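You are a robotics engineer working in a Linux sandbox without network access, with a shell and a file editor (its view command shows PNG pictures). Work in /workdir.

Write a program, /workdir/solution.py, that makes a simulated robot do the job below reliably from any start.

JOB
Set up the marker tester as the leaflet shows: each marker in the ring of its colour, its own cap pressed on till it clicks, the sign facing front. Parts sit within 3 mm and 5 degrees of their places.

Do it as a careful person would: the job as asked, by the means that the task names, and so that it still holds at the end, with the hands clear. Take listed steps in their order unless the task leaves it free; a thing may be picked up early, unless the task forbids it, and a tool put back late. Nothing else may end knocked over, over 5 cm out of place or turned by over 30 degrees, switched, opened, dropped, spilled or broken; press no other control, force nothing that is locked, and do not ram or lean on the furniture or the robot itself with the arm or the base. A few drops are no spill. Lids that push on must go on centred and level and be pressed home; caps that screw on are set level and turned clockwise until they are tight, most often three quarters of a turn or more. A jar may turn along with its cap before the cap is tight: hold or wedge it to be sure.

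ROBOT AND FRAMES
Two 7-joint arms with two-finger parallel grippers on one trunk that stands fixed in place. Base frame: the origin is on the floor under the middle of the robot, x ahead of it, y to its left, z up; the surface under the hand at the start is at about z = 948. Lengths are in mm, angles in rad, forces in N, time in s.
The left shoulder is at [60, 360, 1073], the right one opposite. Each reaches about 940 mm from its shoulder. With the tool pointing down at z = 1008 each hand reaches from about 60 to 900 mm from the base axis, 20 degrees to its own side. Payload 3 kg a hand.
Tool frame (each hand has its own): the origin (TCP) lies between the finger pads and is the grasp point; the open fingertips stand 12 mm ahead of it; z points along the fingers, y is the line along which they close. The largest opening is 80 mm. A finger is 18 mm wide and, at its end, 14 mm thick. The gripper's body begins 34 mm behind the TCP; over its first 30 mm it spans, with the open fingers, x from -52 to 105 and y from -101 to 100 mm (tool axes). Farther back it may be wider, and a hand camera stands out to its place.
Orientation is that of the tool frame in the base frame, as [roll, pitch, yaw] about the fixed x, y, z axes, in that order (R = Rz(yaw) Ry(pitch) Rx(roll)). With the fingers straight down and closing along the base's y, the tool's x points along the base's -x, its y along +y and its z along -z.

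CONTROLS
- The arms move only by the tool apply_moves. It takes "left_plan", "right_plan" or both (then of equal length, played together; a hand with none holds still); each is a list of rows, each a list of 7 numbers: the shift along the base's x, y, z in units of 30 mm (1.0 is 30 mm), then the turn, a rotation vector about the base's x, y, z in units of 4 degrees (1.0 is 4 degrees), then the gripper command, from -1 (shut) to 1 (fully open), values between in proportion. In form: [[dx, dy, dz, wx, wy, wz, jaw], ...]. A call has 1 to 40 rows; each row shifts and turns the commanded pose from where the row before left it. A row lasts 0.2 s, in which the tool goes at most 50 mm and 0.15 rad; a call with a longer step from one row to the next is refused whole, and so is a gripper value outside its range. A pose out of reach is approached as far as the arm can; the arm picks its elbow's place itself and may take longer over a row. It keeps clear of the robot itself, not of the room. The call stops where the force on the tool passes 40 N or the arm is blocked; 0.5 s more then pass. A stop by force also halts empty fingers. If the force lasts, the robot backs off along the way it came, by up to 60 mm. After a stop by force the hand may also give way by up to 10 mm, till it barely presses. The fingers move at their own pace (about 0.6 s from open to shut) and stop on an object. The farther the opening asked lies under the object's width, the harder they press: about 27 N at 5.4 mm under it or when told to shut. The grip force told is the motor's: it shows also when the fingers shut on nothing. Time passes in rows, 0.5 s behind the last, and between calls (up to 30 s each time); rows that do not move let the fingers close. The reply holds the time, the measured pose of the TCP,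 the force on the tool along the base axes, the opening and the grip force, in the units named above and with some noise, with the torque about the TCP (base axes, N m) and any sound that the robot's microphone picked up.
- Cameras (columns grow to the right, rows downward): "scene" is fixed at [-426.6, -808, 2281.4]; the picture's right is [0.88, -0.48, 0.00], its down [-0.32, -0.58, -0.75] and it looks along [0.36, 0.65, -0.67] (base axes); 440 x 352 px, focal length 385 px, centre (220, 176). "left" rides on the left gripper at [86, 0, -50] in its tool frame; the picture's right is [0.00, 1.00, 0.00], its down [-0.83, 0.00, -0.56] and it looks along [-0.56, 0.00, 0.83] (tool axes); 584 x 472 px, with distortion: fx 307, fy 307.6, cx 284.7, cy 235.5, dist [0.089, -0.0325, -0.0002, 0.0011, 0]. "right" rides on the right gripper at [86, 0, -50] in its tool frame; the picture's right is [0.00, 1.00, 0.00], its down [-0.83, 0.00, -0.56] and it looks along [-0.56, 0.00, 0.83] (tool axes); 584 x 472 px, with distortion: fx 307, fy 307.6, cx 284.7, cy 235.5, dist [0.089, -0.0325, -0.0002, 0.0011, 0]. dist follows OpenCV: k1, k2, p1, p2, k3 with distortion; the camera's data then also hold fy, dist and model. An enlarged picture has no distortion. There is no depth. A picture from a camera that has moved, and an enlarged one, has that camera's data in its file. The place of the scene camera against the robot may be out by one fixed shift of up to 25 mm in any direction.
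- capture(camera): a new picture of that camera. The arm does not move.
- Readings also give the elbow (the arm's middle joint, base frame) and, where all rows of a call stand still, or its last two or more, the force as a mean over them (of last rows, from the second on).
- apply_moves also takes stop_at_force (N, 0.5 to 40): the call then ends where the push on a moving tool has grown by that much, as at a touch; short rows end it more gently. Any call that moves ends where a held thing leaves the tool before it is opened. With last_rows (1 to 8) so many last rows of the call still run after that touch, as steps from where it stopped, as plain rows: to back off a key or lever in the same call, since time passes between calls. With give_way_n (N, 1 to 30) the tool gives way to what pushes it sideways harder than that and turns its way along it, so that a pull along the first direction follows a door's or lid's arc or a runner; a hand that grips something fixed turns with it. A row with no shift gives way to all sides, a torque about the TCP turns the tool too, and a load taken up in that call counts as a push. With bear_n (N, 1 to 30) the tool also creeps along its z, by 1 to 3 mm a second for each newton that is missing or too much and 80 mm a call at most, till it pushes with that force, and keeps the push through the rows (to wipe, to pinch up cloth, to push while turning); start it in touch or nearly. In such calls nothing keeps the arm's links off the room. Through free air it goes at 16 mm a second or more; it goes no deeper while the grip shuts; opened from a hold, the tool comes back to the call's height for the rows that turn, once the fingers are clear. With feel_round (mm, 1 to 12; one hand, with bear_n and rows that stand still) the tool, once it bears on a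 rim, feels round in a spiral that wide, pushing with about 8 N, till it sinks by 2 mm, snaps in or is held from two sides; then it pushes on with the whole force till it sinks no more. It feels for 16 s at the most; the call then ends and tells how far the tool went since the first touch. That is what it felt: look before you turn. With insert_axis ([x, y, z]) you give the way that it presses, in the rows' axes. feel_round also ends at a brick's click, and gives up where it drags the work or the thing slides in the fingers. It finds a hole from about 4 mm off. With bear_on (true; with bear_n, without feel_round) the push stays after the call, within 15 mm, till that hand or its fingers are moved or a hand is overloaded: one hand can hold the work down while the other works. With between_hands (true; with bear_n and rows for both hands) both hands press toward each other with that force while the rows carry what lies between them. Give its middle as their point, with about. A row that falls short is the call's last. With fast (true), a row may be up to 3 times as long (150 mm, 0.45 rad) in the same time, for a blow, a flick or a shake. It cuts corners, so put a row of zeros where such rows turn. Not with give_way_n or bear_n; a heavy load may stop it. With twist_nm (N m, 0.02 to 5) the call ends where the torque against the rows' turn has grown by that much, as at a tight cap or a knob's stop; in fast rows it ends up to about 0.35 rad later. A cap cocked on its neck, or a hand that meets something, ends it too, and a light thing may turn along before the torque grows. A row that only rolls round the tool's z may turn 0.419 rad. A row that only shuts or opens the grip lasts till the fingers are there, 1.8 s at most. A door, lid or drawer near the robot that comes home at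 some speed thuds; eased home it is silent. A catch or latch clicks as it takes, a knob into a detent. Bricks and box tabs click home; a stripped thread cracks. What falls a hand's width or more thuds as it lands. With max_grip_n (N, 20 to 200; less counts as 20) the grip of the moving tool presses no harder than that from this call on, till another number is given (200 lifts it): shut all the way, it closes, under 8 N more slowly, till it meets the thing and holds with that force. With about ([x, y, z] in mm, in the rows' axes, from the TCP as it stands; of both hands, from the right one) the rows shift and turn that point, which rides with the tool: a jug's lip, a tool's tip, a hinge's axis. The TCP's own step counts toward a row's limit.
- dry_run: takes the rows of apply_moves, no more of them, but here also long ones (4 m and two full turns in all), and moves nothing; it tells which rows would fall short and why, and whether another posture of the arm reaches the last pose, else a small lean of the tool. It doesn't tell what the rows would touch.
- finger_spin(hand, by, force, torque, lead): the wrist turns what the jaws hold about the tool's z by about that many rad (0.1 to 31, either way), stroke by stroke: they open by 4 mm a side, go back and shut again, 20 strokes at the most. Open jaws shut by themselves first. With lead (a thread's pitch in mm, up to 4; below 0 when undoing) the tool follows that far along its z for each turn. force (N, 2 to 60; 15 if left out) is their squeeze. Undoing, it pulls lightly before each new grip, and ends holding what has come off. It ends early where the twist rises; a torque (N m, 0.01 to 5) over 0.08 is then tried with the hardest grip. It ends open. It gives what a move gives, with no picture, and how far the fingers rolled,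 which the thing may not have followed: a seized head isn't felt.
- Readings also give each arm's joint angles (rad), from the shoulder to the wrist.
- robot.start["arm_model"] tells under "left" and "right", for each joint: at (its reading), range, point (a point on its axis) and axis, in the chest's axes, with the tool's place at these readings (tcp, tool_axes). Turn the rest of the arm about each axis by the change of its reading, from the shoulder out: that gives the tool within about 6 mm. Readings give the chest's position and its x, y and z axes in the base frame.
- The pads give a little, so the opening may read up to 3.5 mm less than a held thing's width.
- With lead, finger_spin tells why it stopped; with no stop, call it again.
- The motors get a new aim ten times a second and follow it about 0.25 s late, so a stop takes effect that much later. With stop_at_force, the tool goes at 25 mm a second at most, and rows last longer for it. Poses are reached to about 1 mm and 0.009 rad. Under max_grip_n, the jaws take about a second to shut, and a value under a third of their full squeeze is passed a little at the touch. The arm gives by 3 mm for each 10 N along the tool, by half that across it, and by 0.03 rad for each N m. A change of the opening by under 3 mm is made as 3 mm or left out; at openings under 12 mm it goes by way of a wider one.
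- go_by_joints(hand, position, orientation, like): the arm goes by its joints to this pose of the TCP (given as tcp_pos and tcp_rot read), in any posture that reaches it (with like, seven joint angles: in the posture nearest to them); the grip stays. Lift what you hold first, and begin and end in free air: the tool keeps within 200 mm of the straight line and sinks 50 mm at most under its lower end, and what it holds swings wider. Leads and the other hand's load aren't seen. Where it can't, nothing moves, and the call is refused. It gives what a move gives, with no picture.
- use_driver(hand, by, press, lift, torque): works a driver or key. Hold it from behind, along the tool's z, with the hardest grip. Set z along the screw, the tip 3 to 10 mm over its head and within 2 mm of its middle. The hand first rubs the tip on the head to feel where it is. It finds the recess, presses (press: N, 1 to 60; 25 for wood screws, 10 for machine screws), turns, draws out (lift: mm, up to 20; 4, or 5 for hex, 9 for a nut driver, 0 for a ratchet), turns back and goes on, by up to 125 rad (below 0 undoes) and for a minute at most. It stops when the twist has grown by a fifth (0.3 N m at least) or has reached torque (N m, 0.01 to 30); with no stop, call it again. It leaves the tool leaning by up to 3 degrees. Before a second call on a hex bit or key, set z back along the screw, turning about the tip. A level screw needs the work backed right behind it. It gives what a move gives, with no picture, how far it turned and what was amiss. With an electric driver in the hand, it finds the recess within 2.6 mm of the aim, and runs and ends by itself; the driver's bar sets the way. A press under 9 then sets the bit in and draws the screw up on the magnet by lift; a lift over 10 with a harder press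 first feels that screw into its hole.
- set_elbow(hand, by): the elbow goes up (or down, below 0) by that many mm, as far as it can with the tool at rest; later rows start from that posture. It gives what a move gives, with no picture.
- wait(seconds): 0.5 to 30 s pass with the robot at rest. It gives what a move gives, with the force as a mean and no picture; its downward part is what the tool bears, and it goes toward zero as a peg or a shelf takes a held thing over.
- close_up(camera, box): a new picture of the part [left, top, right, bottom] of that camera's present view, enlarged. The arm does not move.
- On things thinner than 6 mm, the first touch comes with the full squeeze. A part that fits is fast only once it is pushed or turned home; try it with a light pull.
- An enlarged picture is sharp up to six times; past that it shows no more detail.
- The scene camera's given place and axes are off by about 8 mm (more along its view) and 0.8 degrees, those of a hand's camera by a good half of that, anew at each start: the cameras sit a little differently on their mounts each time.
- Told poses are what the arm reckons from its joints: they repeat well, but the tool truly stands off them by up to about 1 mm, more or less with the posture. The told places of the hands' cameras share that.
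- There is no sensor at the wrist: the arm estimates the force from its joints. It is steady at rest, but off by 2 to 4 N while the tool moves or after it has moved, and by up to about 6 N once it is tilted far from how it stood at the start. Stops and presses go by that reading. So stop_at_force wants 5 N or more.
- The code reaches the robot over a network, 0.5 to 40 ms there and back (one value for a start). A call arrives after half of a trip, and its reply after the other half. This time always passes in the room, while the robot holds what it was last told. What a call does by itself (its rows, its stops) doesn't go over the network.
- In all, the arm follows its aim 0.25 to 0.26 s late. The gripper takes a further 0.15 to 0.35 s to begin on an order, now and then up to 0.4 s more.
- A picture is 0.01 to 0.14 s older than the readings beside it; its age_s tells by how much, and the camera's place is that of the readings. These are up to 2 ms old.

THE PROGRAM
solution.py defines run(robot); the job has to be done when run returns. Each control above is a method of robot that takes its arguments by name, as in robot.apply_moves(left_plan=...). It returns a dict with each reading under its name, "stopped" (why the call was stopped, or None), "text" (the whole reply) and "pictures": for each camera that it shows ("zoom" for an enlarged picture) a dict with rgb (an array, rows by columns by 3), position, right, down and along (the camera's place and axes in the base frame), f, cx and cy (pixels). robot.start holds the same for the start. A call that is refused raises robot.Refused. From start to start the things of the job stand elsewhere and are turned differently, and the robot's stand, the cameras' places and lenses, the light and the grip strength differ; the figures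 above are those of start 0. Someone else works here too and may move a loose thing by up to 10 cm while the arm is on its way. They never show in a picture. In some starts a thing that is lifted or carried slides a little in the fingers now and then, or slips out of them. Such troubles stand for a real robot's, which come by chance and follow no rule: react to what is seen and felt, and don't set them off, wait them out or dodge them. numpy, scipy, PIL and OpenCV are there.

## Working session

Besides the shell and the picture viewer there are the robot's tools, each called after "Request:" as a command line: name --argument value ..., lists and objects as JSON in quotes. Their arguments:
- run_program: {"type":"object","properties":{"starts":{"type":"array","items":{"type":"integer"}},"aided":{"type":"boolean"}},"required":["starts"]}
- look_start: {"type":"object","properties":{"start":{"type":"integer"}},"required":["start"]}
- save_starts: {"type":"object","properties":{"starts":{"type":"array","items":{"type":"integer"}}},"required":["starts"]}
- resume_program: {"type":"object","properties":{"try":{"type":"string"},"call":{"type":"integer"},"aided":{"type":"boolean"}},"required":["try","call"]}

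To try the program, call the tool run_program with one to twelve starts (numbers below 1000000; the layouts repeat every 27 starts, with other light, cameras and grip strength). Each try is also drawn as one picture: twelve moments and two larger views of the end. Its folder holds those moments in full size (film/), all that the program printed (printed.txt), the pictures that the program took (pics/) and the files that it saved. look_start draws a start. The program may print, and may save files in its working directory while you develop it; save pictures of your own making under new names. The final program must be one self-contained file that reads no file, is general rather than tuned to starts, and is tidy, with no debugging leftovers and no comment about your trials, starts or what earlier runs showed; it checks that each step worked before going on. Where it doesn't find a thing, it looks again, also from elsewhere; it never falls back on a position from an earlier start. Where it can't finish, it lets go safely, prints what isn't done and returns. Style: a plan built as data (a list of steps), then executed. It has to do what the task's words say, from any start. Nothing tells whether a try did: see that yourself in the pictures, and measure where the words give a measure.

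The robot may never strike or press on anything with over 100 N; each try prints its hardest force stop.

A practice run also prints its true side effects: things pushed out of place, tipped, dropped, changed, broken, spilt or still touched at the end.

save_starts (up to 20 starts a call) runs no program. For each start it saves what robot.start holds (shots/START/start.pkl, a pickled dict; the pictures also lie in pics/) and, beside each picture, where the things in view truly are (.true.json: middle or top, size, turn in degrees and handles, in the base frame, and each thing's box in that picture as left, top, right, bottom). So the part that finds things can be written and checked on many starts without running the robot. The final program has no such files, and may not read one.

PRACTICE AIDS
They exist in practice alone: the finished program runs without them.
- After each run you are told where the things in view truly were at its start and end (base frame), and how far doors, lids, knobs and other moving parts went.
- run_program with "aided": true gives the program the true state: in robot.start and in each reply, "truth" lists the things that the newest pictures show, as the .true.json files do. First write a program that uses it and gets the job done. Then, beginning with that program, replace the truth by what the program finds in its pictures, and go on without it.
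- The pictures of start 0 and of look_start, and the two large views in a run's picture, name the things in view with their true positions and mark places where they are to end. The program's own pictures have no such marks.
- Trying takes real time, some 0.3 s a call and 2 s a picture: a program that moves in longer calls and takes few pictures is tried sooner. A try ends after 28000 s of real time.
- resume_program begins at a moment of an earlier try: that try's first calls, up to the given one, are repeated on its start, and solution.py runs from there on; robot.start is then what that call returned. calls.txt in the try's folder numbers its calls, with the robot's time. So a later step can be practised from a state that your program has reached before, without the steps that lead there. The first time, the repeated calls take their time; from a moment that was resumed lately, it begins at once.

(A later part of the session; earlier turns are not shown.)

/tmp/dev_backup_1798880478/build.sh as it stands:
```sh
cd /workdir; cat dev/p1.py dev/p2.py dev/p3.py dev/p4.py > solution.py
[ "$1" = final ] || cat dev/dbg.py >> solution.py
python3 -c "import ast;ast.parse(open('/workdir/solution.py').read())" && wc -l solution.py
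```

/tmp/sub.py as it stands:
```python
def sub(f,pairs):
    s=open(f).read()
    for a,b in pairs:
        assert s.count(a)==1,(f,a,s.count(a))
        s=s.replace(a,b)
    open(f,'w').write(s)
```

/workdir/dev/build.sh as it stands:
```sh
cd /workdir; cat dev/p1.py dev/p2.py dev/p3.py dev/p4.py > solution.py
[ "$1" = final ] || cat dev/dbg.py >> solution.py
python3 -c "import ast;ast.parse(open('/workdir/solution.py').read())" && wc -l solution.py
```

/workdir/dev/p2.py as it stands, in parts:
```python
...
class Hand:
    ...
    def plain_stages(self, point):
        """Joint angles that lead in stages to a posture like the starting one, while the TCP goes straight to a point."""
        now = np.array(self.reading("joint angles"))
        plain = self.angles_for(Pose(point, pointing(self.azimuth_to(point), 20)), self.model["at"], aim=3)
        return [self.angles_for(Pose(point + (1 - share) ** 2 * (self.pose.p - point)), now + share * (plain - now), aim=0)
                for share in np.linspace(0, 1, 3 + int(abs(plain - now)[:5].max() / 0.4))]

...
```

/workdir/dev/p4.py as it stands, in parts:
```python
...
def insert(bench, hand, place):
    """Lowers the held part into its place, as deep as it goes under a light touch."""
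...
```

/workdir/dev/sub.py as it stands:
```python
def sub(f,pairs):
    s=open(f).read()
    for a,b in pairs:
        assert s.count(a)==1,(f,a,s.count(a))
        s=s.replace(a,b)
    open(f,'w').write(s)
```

```bash
cd /workdir && cat dev/p1.py
```

```text
"""Sets up the marker tester in the leaflet's order: back row of markers, their caps, front row, their caps, sign.

Lengths are in mm and angles in degrees. Everything is found with the hand cameras, which are first calibrated on
the stand's rings. Grips and routes are chosen against a model of the hand and of what has been seen.
"""
import itertools
from dataclasses import dataclass

import cv2
import numpy as np
from scipy.ndimage import gaussian_filter1d, maximum_filter
from scipy.optimize import least_squares
from scipy.sparse.csgraph import dijkstra
from scipy.spatial import ConvexHull
from scipy.spatial.transform import Rotation

# ---------------------------------------------------------------- geometry

UP = np.array([0.0, 0.0, 1.0])
DOWN = np.diag([-1.0, 1.0, -1.0])


class Trouble(Exception):
    """A check failed; the step has to be tried afresh."""


class NoRoute(Trouble):
    """An arm can't get to a pose; it has not moved."""


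def unit(v):
    return v / np.maximum(np.linalg.norm(v, axis=-1, keepdims=True), 1e-9)


def dot(a, b):
    return np.sum(a * b, axis=-1)


def turn(vector):
    """Rotation matrices from rotation vectors."""
    return Rotation.from_rotvec(np.array(vector, float), degrees=True).as_matrix()


def about(axis, angle):
    """Rotation matrices about the x, y or z axis."""
    return turn(np.multiply.outer(angle, np.eye(3)["xyz".index(axis)]))


def turn_vector(R):
    return Rotation.from_matrix(R).as_rotvec(degrees=True)


def swing(a, b):
    """The shortest rotation vector that takes direction a to direction b."""
    normal = np.cross(a, b) + [0.0, 1e-7, 0.0]
    return unit(normal) * np.degrees(np.arctan2(np.linalg.norm(normal, axis=-1), dot(a, b)))[..., None]


def heading(v):
    return np.degrees(np.arctan2(v[..., 1], v[..., 0]))


def wrap(angle):
    return (angle + 180) % 360 - 180


def pointing(azimuth, tilt):
    """The tool's orientation with the fingers tilted from straight down toward an azimuth, the camera below them."""
    return about("z", azimuth) @ about("y", -np.asarray(tilt, float)) @ DOWN


def grid(*axes):
    """All combinations of the given values, one to a row."""
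    return np.stack(np.meshgrid(*axes, indexing="ij"), -1).reshape(-1, len(axes)).astype(float)


class Pose:
    """A rigid placement, or a batch of them."""

    def __init__(self, p=(0, 0, 0), R=np.eye(3)):
        self.p, self.R = np.asarray(p, float), np.asarray(R, float)

    def __matmul__(self, other):
        return Pose(self.p + np.einsum("...ij,...j->...i", self.R, other.p), self.R @ other.R)

    def __call__(self, points):
        return np.asarray(points, float) @ self.R.T + self.p

    def __getitem__(self, index):
        return Pose(self.p[index], self.R[index])

    @property
    def axis(self):
        return self.R[..., 2]

    def inverse(self):
        back = np.swapaxes(self.R, -1, -2)
        return Pose(-np.einsum("...ij,...j->...i", back, self.p), back)

    def raised(self, by):
        return Pose(self.p + np.multiply.outer(by, UP), self.R)

    def nudged(self, change, pivot=(0, 0, 0)):
        """Shifted along and turned about its own axes, the turn being about a pivot."""
        R = turn(change[3:])
        return self @ Pose(change[:3] + pivot - R @ pivot, R)


def batch(poses):
    return Pose([pose.p for pose in poses], [pose.R for pose in poses])


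def lathe(profile, sides=32):
    """Points on a body of revolution given as (height, radius) pairs."""
    angles = np.linspace(0, 2 * np.pi, sides, endpoint=False)
    return np.array([(r * np.cos(a), r * np.sin(a), h) for h, r in profile for a in angles])


def block(xs, ys, zs, spacing):
    """Points on the top and the sides of a box."""
    points = grid(*(np.linspace(lo, hi, int(np.ceil((hi - lo) / spacing)) + 1) for lo, hi in (xs, ys, zs)))
    return points[np.isin(points[:, 0], xs) | np.isin(points[:, 1], ys) | (points[:, 2] == zs[1])]


# ---------------------------------------------------------------- the kit's shapes
# The kit's frame lies under the middle of the stand, on the board; x points to its back, y to the left.

TABLE_HEIGHT, BOARD_THICKNESS = 948.0, 11.0
BOARD = ((-171, 139), (-310, 310), (-BOARD_THICKNESS, 0))
TIERS = [((-58, -10), (-85, 85), (0, 35)), ((-10, 58), (-85, 85), (0, 55))]
RACK = ((-117, 74), (148, 260), (0, 24))
NEST = ((-68, 68), (-96, 96), (0, 7))
HOLDER = ((-40, 68), (-292, -268), (0, 24))
PEGS = grid((-91, -21, 49), (-215, -155), (0,))
RINGS = np.array([(x, y, z) for x, z in ((13, 55), (-33, 35)) for y in (52, 0, -52)], float)
ROWS = (range(0, 3), range(3, 6))
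RING_OUTSIDE, RING_INSIDE, HOLE_DEPTH = 18.4, 11.1, 27.5
SLOT_FLOOR = np.array([49.0, 0.0, 35.0])
BARREL_LENGTH, MARKER_LENGTH, CAP_LENGTH = 92.0, 127.0, 46.4
SIGN_HALF_WIDTH, SIGN_HEIGHT = 77.0, 175.0

FIXTURES = np.vstack(
    [block(*box, 7) for box in TIERS] + [block(*box, 10) for box in (RACK, NEST, HOLDER)]
    + [peg + lathe([(7, 6.1), (13, 6.1), (14.3, 4)], 12) for peg in PEGS]
    + [grid((137,), range(-170, 291, 12), (30, 55, 78))]
    + [grid((150 + 0.72 * rise,), range(-170, 291, 20), (80 + rise,)) for rise in range(0, 270, 20)])
STORES = np.vstack([block(*RACK[:2], (0, MARKER_LENGTH), 14), block((-66, 94), HOLDER[1], (0, SIGN_HEIGHT), 14)])


@dataclass(frozen=True, eq=False)
class Shape:
    """A part's form. Its z runs up from the end that goes in first; the sign's print faces its -x."""
    name: str
    length: float          # of the coloured body
    width: float           # between the fingers
    outline: np.ndarray    # corners of the coloured body
    surface: np.ndarray    # points on the whole part
    core: tuple            # the room that it needs when carried, as a rounded box: middle, half sizes, radius


MARKER = Shape("marker", BARREL_LENGTH, 18.0, lathe([(0.2, 8), (1.2, 8.85), (91.3, 8.85), (92, 8.4)]),
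               lathe([(h, 9) for h in np.linspace(0, 92, 12)] + [(100, 7.3), (108, 7.3), (119, 3.3), (127, 1)], 10),
               ((0, 0, 58.5), (0, 0, 63), 9.0))
NECK, NIB = lathe([(92, 7.25), (108, 7.25), (118.5, 3)]), lathe([(118.5, 2.3), (122, 2.3), (127, 0.6)], 12)
CAP = Shape("cap", CAP_LENGTH, 19.5, lathe([(0.3, 9.75), (35, 9.75), (46.1, 8.95)]),
            lathe([(h, 9.75) for h in np.linspace(0, 46.4, 8)] + [(46.4, 4)], 14),
            ((0, 0, 23.2), (0, 0, 17), 10.0))
SIGN = Shape("sign", SIGN_HEIGHT, 3.0, grid((-1.5, 1.5), (-SIGN_HALF_WIDTH, SIGN_HALF_WIDTH), (0, SIGN_HEIGHT)),
             grid((0,), np.linspace(-SIGN_HALF_WIDTH, SIGN_HALF_WIDTH, 21), np.linspace(0, SIGN_HEIGHT, 23)),
             ((0, 0, SIGN_HEIGHT / 2), (1.5, SIGN_HALF_WIDTH, SIGN_HEIGHT / 2), 0.0))


@dataclass(eq=False)
class Part:
    shape: Shape
    colour: str = None
    ring: int = None
    pose: Pose = None      # where it was last seen or felt
    known: bool = False    # whether it is believed to be there still
    ends_known: bool = False
    clicked: bool = False  # whether it was heard to click while it was held
    done: bool = False
    troubles: int = 0

    def __str__(self):
        return " ".join(filter(None, (self.colour, self.shape.name)))

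    @property
    def middle(self):
        return self.pose((0, 0, self.shape.length / 2))

    @property
    def upright(self):
        return abs(self.pose.axis[2]) > 0.7

    @property
    def bodies(self):
        """The convex pieces that show in a picture, as corners and colour."""
        return [(self.shape.outline, self.colour)] + [(NECK, "white"), (NIB, self.colour)] * (self.shape is MARKER)


def end_for_end(pose, shape):
    return pose @ Pose((0, 0, shape.length), about("x", 180))


def inside(box, points, margin=0.0):
    (x0, x1), (y0, y1), _ = box
    x, y = points[..., 0], points[..., 1]
    return (x > x0 - margin) & (x < x1 + margin) & (y > y0 - margin) & (y < y1 + margin)


def support_height(points):
    """The height of what lies under points of the kit's frame."""
    height = np.full(points.shape[:-1], -BOARD_THICKNESS)
    for box in (BOARD, RACK, *TIERS):
        height[inside(box, points)] = box[2][1]
    return height


# ---------------------------------------------------------------- vision

BOARD_RGB = np.array([130.0, 112.0, 79.0])
HUES = {"red": (1, 16, 0.45), "orange": (26, 8, 0.7), "green": (120, 45, 0.24),
        "blue": (225, 26, 0.24), "purple": (293, 38, 0.22)}    # middle, half range, least saturation
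COLOURS = (*HUES, "black")


def ramp(value, middle, width):
    return np.clip(0.5 + (value - middle) / width, 0, 1)


class View:
    """A picture with its camera's corrected pose and colour balance."""

    def __init__(self, picture, mount=np.zeros(6), gain=1.0):
        left, _, right = np.linalg.svd(np.array([picture[k] for k in ("right", "down", "along")]).T)
        self.picture = picture
        self.told = Pose(picture["position"], left @ right)
        self.camera = self.told.nudged(mount)
        self.rgb = cv2.GaussianBlur(np.float32(picture["rgb"] * gain), (0, 0), 0.6)
        self.maps = {}

    def project(self, points, camera=None):
        lens, local = self.picture, (camera or self.camera).inverse()(points)
        x, y = (local[..., i] / np.maximum(local[..., 2], 1.0) for i in (0, 1))
        if "dist" in lens:
            k1, k2, p1, p2, k3 = lens["dist"]
            rr = np.minimum(x * x + y * y, 2.0)
            bulge = 1 + rr * (k1 + rr * (k2 + rr * k3))
            x, y = (x * bulge + 2 * p1 * x * y + p2 * (rr + 2 * x * x),
                    y * bulge + 2 * p2 * x * y + p1 * (rr + 2 * y * y))
        return np.stack([lens["f"] * x + lens["cx"], lens.get("fy", lens["f"]) * y + lens["cy"]], -1)

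    def scale(self, points):
        """Pixels per mm at these points."""
        return self.picture["f"] / np.maximum(dot(points - self.camera.p, self.camera.axis), 1.0)

    def shows(self, pixels, border=2):
        return np.all((pixels >= border) & (pixels <= np.array(self.rgb.shape[1::-1]) - 1 - border), axis=-1)

    @staticmethod
    def read(image, pixels):
        """The image's values at these pixels; zero outside it."""
        flat = np.float32(pixels).reshape(-1, 2)
        rows = np.resize(flat, (len(flat) // 1000 + 1, 1000, 2))
        values = cv2.remap(image, rows, None, cv2.INTER_LINEAR).reshape(-1, *image.shape[2:])
        return values[:len(flat)].reshape(*pixels.shape[:-1], *image.shape[2:])

    def likeness(self, colour):
        """For each pixel, from 0 to 1, how well it shows this colour."""
        if colour not in self.maps:
            hue, saturation, value = cv2.split(cv2.cvtColor(self.rgb / 255, cv2.COLOR_RGB2HSV))
            value, chroma = value * 255, value * saturation * 255
            if colour == "black":
                mirrors_wood = abs(hue - 37) < 15
                like = ramp(-value, -58, 20) * ramp(-chroma, np.where(mirrors_wood, -28, -19), 10)
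            elif colour == "white":
                like = ramp(value, 65, 20) * ramp(-saturation, -0.25, 0.1)
            else:
                middle, spread, least = HUES[colour.removeprefix("shaded ")]
                like = ramp(-abs(wrap(hue - middle)), -spread, 6) * ramp(saturation, least, 0.12)
                like *= ramp(value, 62, 30) if colour == "orange" else ramp(chroma, 11, 6)
            self.maps[colour] = np.float32(like)
        return self.maps[colour]

    def share(self, colour, points):
        return self.read(self.likeness(colour), self.project(points))


def silhouette(view, bodies, pose, spacing):
    """For each convex body: its colour, points on its outline that no nearer body hides, and their outward normals."""
    nearer, eye = [], pose.inverse()(view.camera.p)
    for corners, colour in sorted(bodies, key=lambda body: max(body[0][:, 2].min() - eye[2], eye[2] - body[0][:, 2].max())):
        pixels = view.project(pose(corners))
        hull = ConvexHull(pixels, qhull_options="QJ")
        ring = np.append(hull.vertices, hull.vertices[0])
        edges = np.diff(pixels[ring], axis=0)
        along = np.append(0, np.cumsum(np.linalg.norm(edges, axis=1))) / view.scale(pose(corners.mean(0)))
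        at = np.linspace(0, along[-1], int(np.clip(along[-1] / spacing, 4, 200)), endpoint=False)
        points = np.stack([np.interp(at, along, corners[ring, i]) for i in range(3)], 1)
        normals = unit(edges[np.searchsorted(along, at, "right") - 1, ::-1] * (1, -1))
        spots = view.project(pose(points))
        free = view.shows(spots, 6)
        for sides in nearer:
            free &= (spots @ sides[:, :2].T + sides[:, 2]).max(1) > 2
        nearer.append(hull.equations)
        yield colour, points[free], normals[free]


def find_edges(view, points, normals, colour, reach):
    """Looks up to `reach` mm along the normals for the body's edge. Gives the pixels found and which are trustworthy."""
    scale = np.median(view.scale(points))
    half = int(2 * max(reach * scale, 1.5)) + 6
    steps = 0.5 * np.arange(-half, half + 1)
    start = view.project(points)
    lines = start[:, None] + normals[:, None] * steps[:, None]
    if colour and reach > 1:
        strength = -60 * gaussian_filter1d(view.read(view.likeness(colour), lines), 2.5, axis=1, order=1)
    else:
        strength = np.linalg.norm(gaussian_filter1d(view.read(view.rgb, lines), 2, axis=1, order=1), axis=2)
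    peak = 4 + (strength * (1 - 0.3 * (steps / steps[-1]) ** 2))[:, 4:-4].argmax(1)
    before, best, after = (strength[np.arange(len(points)), peak + i] for i in (-1, 0, 1))
    offset = steps[peak] + 0.25 * (before - after) / np.minimum(before - 2 * best + after, -1e-6)
    good = (best >= np.maximum(before, after)) & (best > 1.2) & view.shows(lines[:, [0, -1]], 0).all(1)
    found = start + normals * np.where(good, offset, 0)[:, None]
    if colour:
        within = found[:, None] - normals[:, None] * (1.5 + scale * np.array([[0.5], [1.5], [2.5], [4]]))
        good &= view.read(view.likeness(colour), within).max(1) > 0.4
    return found, good


def evened(start, found, normals, limit):
    """Edges found on a rod's two flanks, without the error in its width that their gloss brings."""
    wider, side = dot(found - start, normals), dot(normals, normals[:1]) > 0
    if min(side.sum(), (~side).sum()) < 3:
        return found
    return found - normals * np.clip((np.median(wider[side]) + np.median(wider[~side])) / 2, -limit, limit)


@dataclass
class Fit:
    pose: Pose
    quality: float = 0.0    # the share of the outline in view that has an edge where the pose puts it
    ends: float = 0.0       # the same share at that end of a rod which fits worse
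    misfit: float = 1.0


def fit(views, bodies, guess, spread, reaches=(5, 2.5, 1.2, 0.7), usable=None, start=None):
    """Moves a set of convex bodies (corners, colour) until their outlines lie on the edges in the pictures.

    `spread` tells how far the pose may be from the guess, along and about its own axes, and `usable` picks
    the points of the outline that nothing hides. A rod's flanks only tell where its axis is, not how near.
    """
    everything = np.vstack([corners for corners, _ in bodies])
    pivot, spacing = everything.mean(0), np.linalg.norm(np.ptp(everything, axis=0)) / 60
    change = np.zeros(6) if start is None else start
    for reach in reaches:
        pose, seen, tally = guess.nudged(change, pivot), [], []
        for view in views:
            for colour, points, normals in silhouette(view, bodies, pose, spacing):
                placed = pose(points)
                keep = usable(view, placed) if usable and len(points) else np.ones(len(points), bool)
                if not keep.any():
                    continue
                found, good = find_edges(view, placed, normals, colour, reach)
                pixels, scale = view.project(placed), view.scale(placed)[:, None]
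                flank = ~np.isin(points[:, 2], everything[:, 2]) & (np.hypot(*points.T[:2]) < 10)
                good, glossy = good & keep, good & keep & flank
                found[glossy] = evened(pixels[glossy], found[glossy], normals[glossy], 0.7 * scale[glossy])
                points[flank, :2] = 0
                found += view.project(pose(points)) - pixels
                seen.append((view, points[good], found[good], (normals / (scale + 1.3))[good]))
                tally.append((keep, good, keep & ~flank & (points[:, 2] < 10), keep & ~flank & (points[:, 2] > 10)))
        if sum(len(points) for _, points, _, _ in seen) < 12:
            return Fit(guess)

        def gaps(values):
            moved = guess.nudged(values, pivot)
            return np.concatenate([dot(view.project(moved(points)) - found, weights)
                                   for view, points, found, weights in seen])

        def residuals(values):
            gap = gaps(values) / (0.25 * reach)
            return np.append(0.5 * np.sign(gap) * np.sqrt(np.log1p(gap * gap)), values / spread)

        change = least_squares(residuals, change, method="lm", max_nfev=120).x
    keep, good, *ends = np.hstack(tally)
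    gap, total = abs(gaps(change)), max(keep.sum(), 0.6 * len(keep), 50 * len(views))
    return Fit(guess.nudged(change, pivot), np.sum(gap < 0.5) / total,
               min((np.sum(gap[end[good]] < 0.5) + 1) / (end.sum() + 2) for end in ends),
               1 - np.sum(np.exp(-(gap / 0.3) ** 2)) / total)


def ring_band(radius, centre=(0, 0, 0)):
    return lathe([(0, radius)], 16) + centre


def ring_bodies(colours):
    return [(lathe([(0, RING_OUTSIDE)], 64) + ring, colour) for ring, colour in zip(RINGS, colours)]


def search_stand(view):
    """The stand's rough pose in a wide picture, from its pattern of six rings, or None."""
    step = 2.0
    xs, ys = np.arange(380, 940, step), np.arange(-560, 600, step)
    marked = np.maximum.reduce([view.likeness(colour) for colour in COLOURS])
    radius = step * np.hypot(*np.mgrid[-13:14, -13:14])
    band = np.float32((radius > RING_INSIDE + 1) & (radius < RING_OUTSIDE - 1))
    around = np.float32((radius > RING_OUTSIDE + 2) & (radius < RING_OUTSIDE + 7))
    level, ringness = TABLE_HEIGHT + BOARD_THICKNESS, {}
    for z in set(RINGS[:, 2]):
        plan = view.read(marked, view.project(grid(xs, ys, (level + z,)))).reshape(len(xs), len(ys))
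        ringness[z] = cv2.filter2D(plan, -1, band / band.sum() - around / around.sum())
    best, pose = 0.42, None
    for yaw in range(-60, 61, 3):
        offsets = np.rint(RINGS @ about("z", yaw).T / step).astype(int)
        score = np.mean([np.roll(ringness[ring[2]], -offset[:2], (0, 1)) for ring, offset in zip(RINGS, offsets)], 0)
        i, j = np.unravel_index(score.argmax(), score.shape)
        if score[i, j] > best:
            best, pose = score[i, j], Pose((xs[i], ys[j], level), about("z", yaw))
    return pose


def read_ring_colours(view, kit):
    """Gives each ring the colour that it shows, each colour once."""
    shares = [{colour: view.share(colour, kit(ring_band(14.7, ring))).mean() for colour in COLOURS} for ring in RINGS]
    return max(itertools.permutations(COLOURS), key=lambda order: sum(s[c] for s, c in zip(shares, order)))


def rod_pattern(part):
    """What a picture of a rod should and should not show: colour, weight, places along it and to its sides."""
    length, radius = part.shape.length, part.shape.width / 2
    body, beside = length * np.linspace(0.1, 0.9, 5), (-radius - 4, radius + 4)
    pattern = [(part.colour, 1.0, grid(body, (-0.7 * radius, 0, 0.7 * radius))), (part.colour, -0.6, grid(body, beside))]
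    if part.shape is CAP:
        return pattern + [(part.colour, -0.3, grid((-11, length + 11), (0,)))]
    return pattern + [("white", 0.6, grid((98, 107), (-4, 4))), ("white", -0.3, grid((100, 112), beside)),
                      ("white", -0.3, grid((70, 80), (-6, 6))), (part.colour, 0.3, grid((120, 123), (0,)))]


def search_rod(views, part, kit, others, leaning):
    """The likeliest rough poses of a marker or cap: standing or lying, or else leaning on something.

    `others` are things of its colour that are accounted for.
    """
    maps = [{colour: view.likeness(colour).copy() for colour in (part.colour, "white")} for view in views]
    for (view, like), corners in itertools.product(zip(views, maps), others):
        if np.all(view.scale(corners) < 30):
            cv2.fillConvexPoly(like[part.colour], cv2.convexHull(np.int32(view.project(corners))), 0.15)
    spots = grid(np.arange(-290, 150, 3), np.arange(-420, 420, 3), (0,))
    floor, anchor = support_height(spots), 0.85 * BARREL_LENGTH if part.shape is MARKER else CAP_LENGTH / 2
    yaws = range(0, 360 if part.shape is MARKER else 180, 10)
    if leaning:
        options = [([floor + lift for lift in range(12, int(anchor) + 6, 5)], grid(yaws, range(30, 151, 15)))]
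    else:
        options = [([floor + part.shape.width / 2], grid(yaws, (90,))),
                   ([np.where(inside(RACK, spots) & (part.shape is MARKER), 0, floor) + anchor], [(0, 0)])]
    found = []
    for heights, turns in options:
        anchors = kit(np.vstack([spots + np.outer(height, UP) for height in heights]))
        pixels = [view.project(anchors) for view in views]
        lit = np.prod([(view.read(cv2.blur(like[part.colour], (9, 9)), at) + 0.1) * view.shows(at)
                       for view, like, at in zip(views, maps, pixels)], 0) ** (1 / len(views))
        anchors = anchors[np.argsort(-lit)[:min(1200, np.sum(lit > 0.2))]]
        for yaw, tilt in turns if len(anchors) else ():
            R = about("z", yaw) @ about("y", tilt)
            axis, score = R[:, 2], 0
            for (view, like), (colour, weight, places) in itertools.product(zip(views, maps), rod_pattern(part)):
                across = unit(np.cross(anchors - view.camera.p, axis))
                points = anchors + (places[:, :1, None] - anchor) * axis + places[:, 1:, None] * across
                score += weight * view.read(like[colour], view.project(points)).mean(0) / len(views)
            found.append((score.max(), Pose(anchors[score.argmax()] - anchor * axis, R)))
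    return [pose for score, pose in sorted(found, key=lambda item: -item[0])[:3] if score > 0.3]


def fit_held_rod(view, part, guess):
    """The pose of a rod in the camera's own fingers, or None. If it has slid or tipped, its ends show how far."""
    shape, colour = part.shape, "shaded orange" if part.colour == "orange" else part.colour
    eye, grip = guess.inverse()([view.camera.p, view.tool.p])
    slides = np.arange(-26, 14.1, 0.5)
    slide, tip = grid(slides, np.linspace(-21, 21, 85) if shape is MARKER else (0,)).T
    tipped = about("y", tip)
    poses = guess @ Pose(grip - tipped @ grip + slide[:, None] * tipped[..., 2], tipped)
    near_side = about("z", heading(eye) + np.arange(-45, 46, 15))[..., 0] * (shape.width / 2 - 0.5)

    def at(image, *heights):
        points = np.vstack([near_side + h * UP for h in heights])
        return view.read(image, view.project(poses.p[:, None] + points @ np.swapaxes(poses.R, 1, 2)))

    score = -np.hypot(slide, tip) / 100
    for end, inward in ((0, 1), (shape.length, -1)):
        step = np.linalg.norm(at(view.rgb, end + inward) - at(view.rgb, end - inward), axis=2)
        within = at(view.likeness(colour), *end + inward * np.array((1, 3, 6)))
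        score += np.tanh(np.median(step, axis=1) / 30) * within.mean(1)
    peaks = np.nonzero(score == maximum_filter(score.reshape(len(slides), -1), 5).ravel())[0]
    best, to_beat = None, 0.4
    untipped = [guess @ Pose((across, 0, 0)) for across in (0, -2.5, 2.5)]
    for start in untipped + [poses[i] for i in peaks[np.argsort(-score[peaks])[:10]]]:
        found = fit([view], [(shape.outline, colour), *part.bodies[1:]], start, np.array([1.5, 0.4, 1.5, 0.7, 0.6, 0.01]),
                    (1, 1, 0.5), past_fingers)
        if found.quality + found.ends > to_beat:
            best, to_beat = found.pose, found.quality + found.ends + 0.1
            if found.quality > 0.7 and found.ends > 0.55:
                break
    return best


def mouth_evidence(views, part, usable):
    """Above zero where the cap's mouth is at the end where its pose has it; a size of one or more is a clear sign.

    A mouth is darker than its rim, and the closed end tapers.
    """
    sides = (part.pose, end_for_end(part.pose, CAP))
    fits = [fit(views, part.bodies, side, np.array([1, 1, 1, 2, 2, 0.01]), (0.7, 0.7), usable) for side in sides]
    evidence = (fits[1].misfit - fits[0].misfit) / 0.1
    for view, (sign, side) in itertools.product(views, zip((1, -1), sides)):
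        facing = dot(unit(side.p - view.camera.p), side.axis)
        bore, rim = side(lathe([(0, 2), (0, 4), (0, 6)], 24)), side(lathe([(0, 8.4)], 24))
        if facing > 0.35 and view.shows(view.project(side.p), 20) and usable(view, bore).mean() > 0.8:
            bore, rim = (view.read(view.rgb, view.project(points)).sum(1) for points in (bore, rim))
            darkness = 1 - np.percentile(bore, 30) / np.median(rim)
            evidence += sign * facing * np.clip((darkness - 0.14) / 0.1, -1, 1)
    return evidence


def shows_print(views, pose):
    """Whether the sign's face in these views, its -x one, bears the coloured strokes."""
    face = pose(grid((-1.5,), range(-55, 56, 2), range(60, 150)))
    return sum(view.share(colour, face).mean() for view in views for colour in ("red", "green", "blue")) > 0.02
```

```bash
cd /workdir && python3 - <<'E'
import sys; sys.path.insert(0,'dev')
from sub import sub
sub('dev/p2.py',[("3 + int(abs(plain - now)[:5].max() / 0.4))]","3 + int(abs(plain - now).max() / 0.5))]")])
E
grep -n "linspace(0, 1, 3" dev/p2.py; sh dev/build.sh
```

```text
104:                for share in np.linspace(0, 1, 3 + int(abs(plain - now).max() / 0.5))]
1809 solution.py
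```

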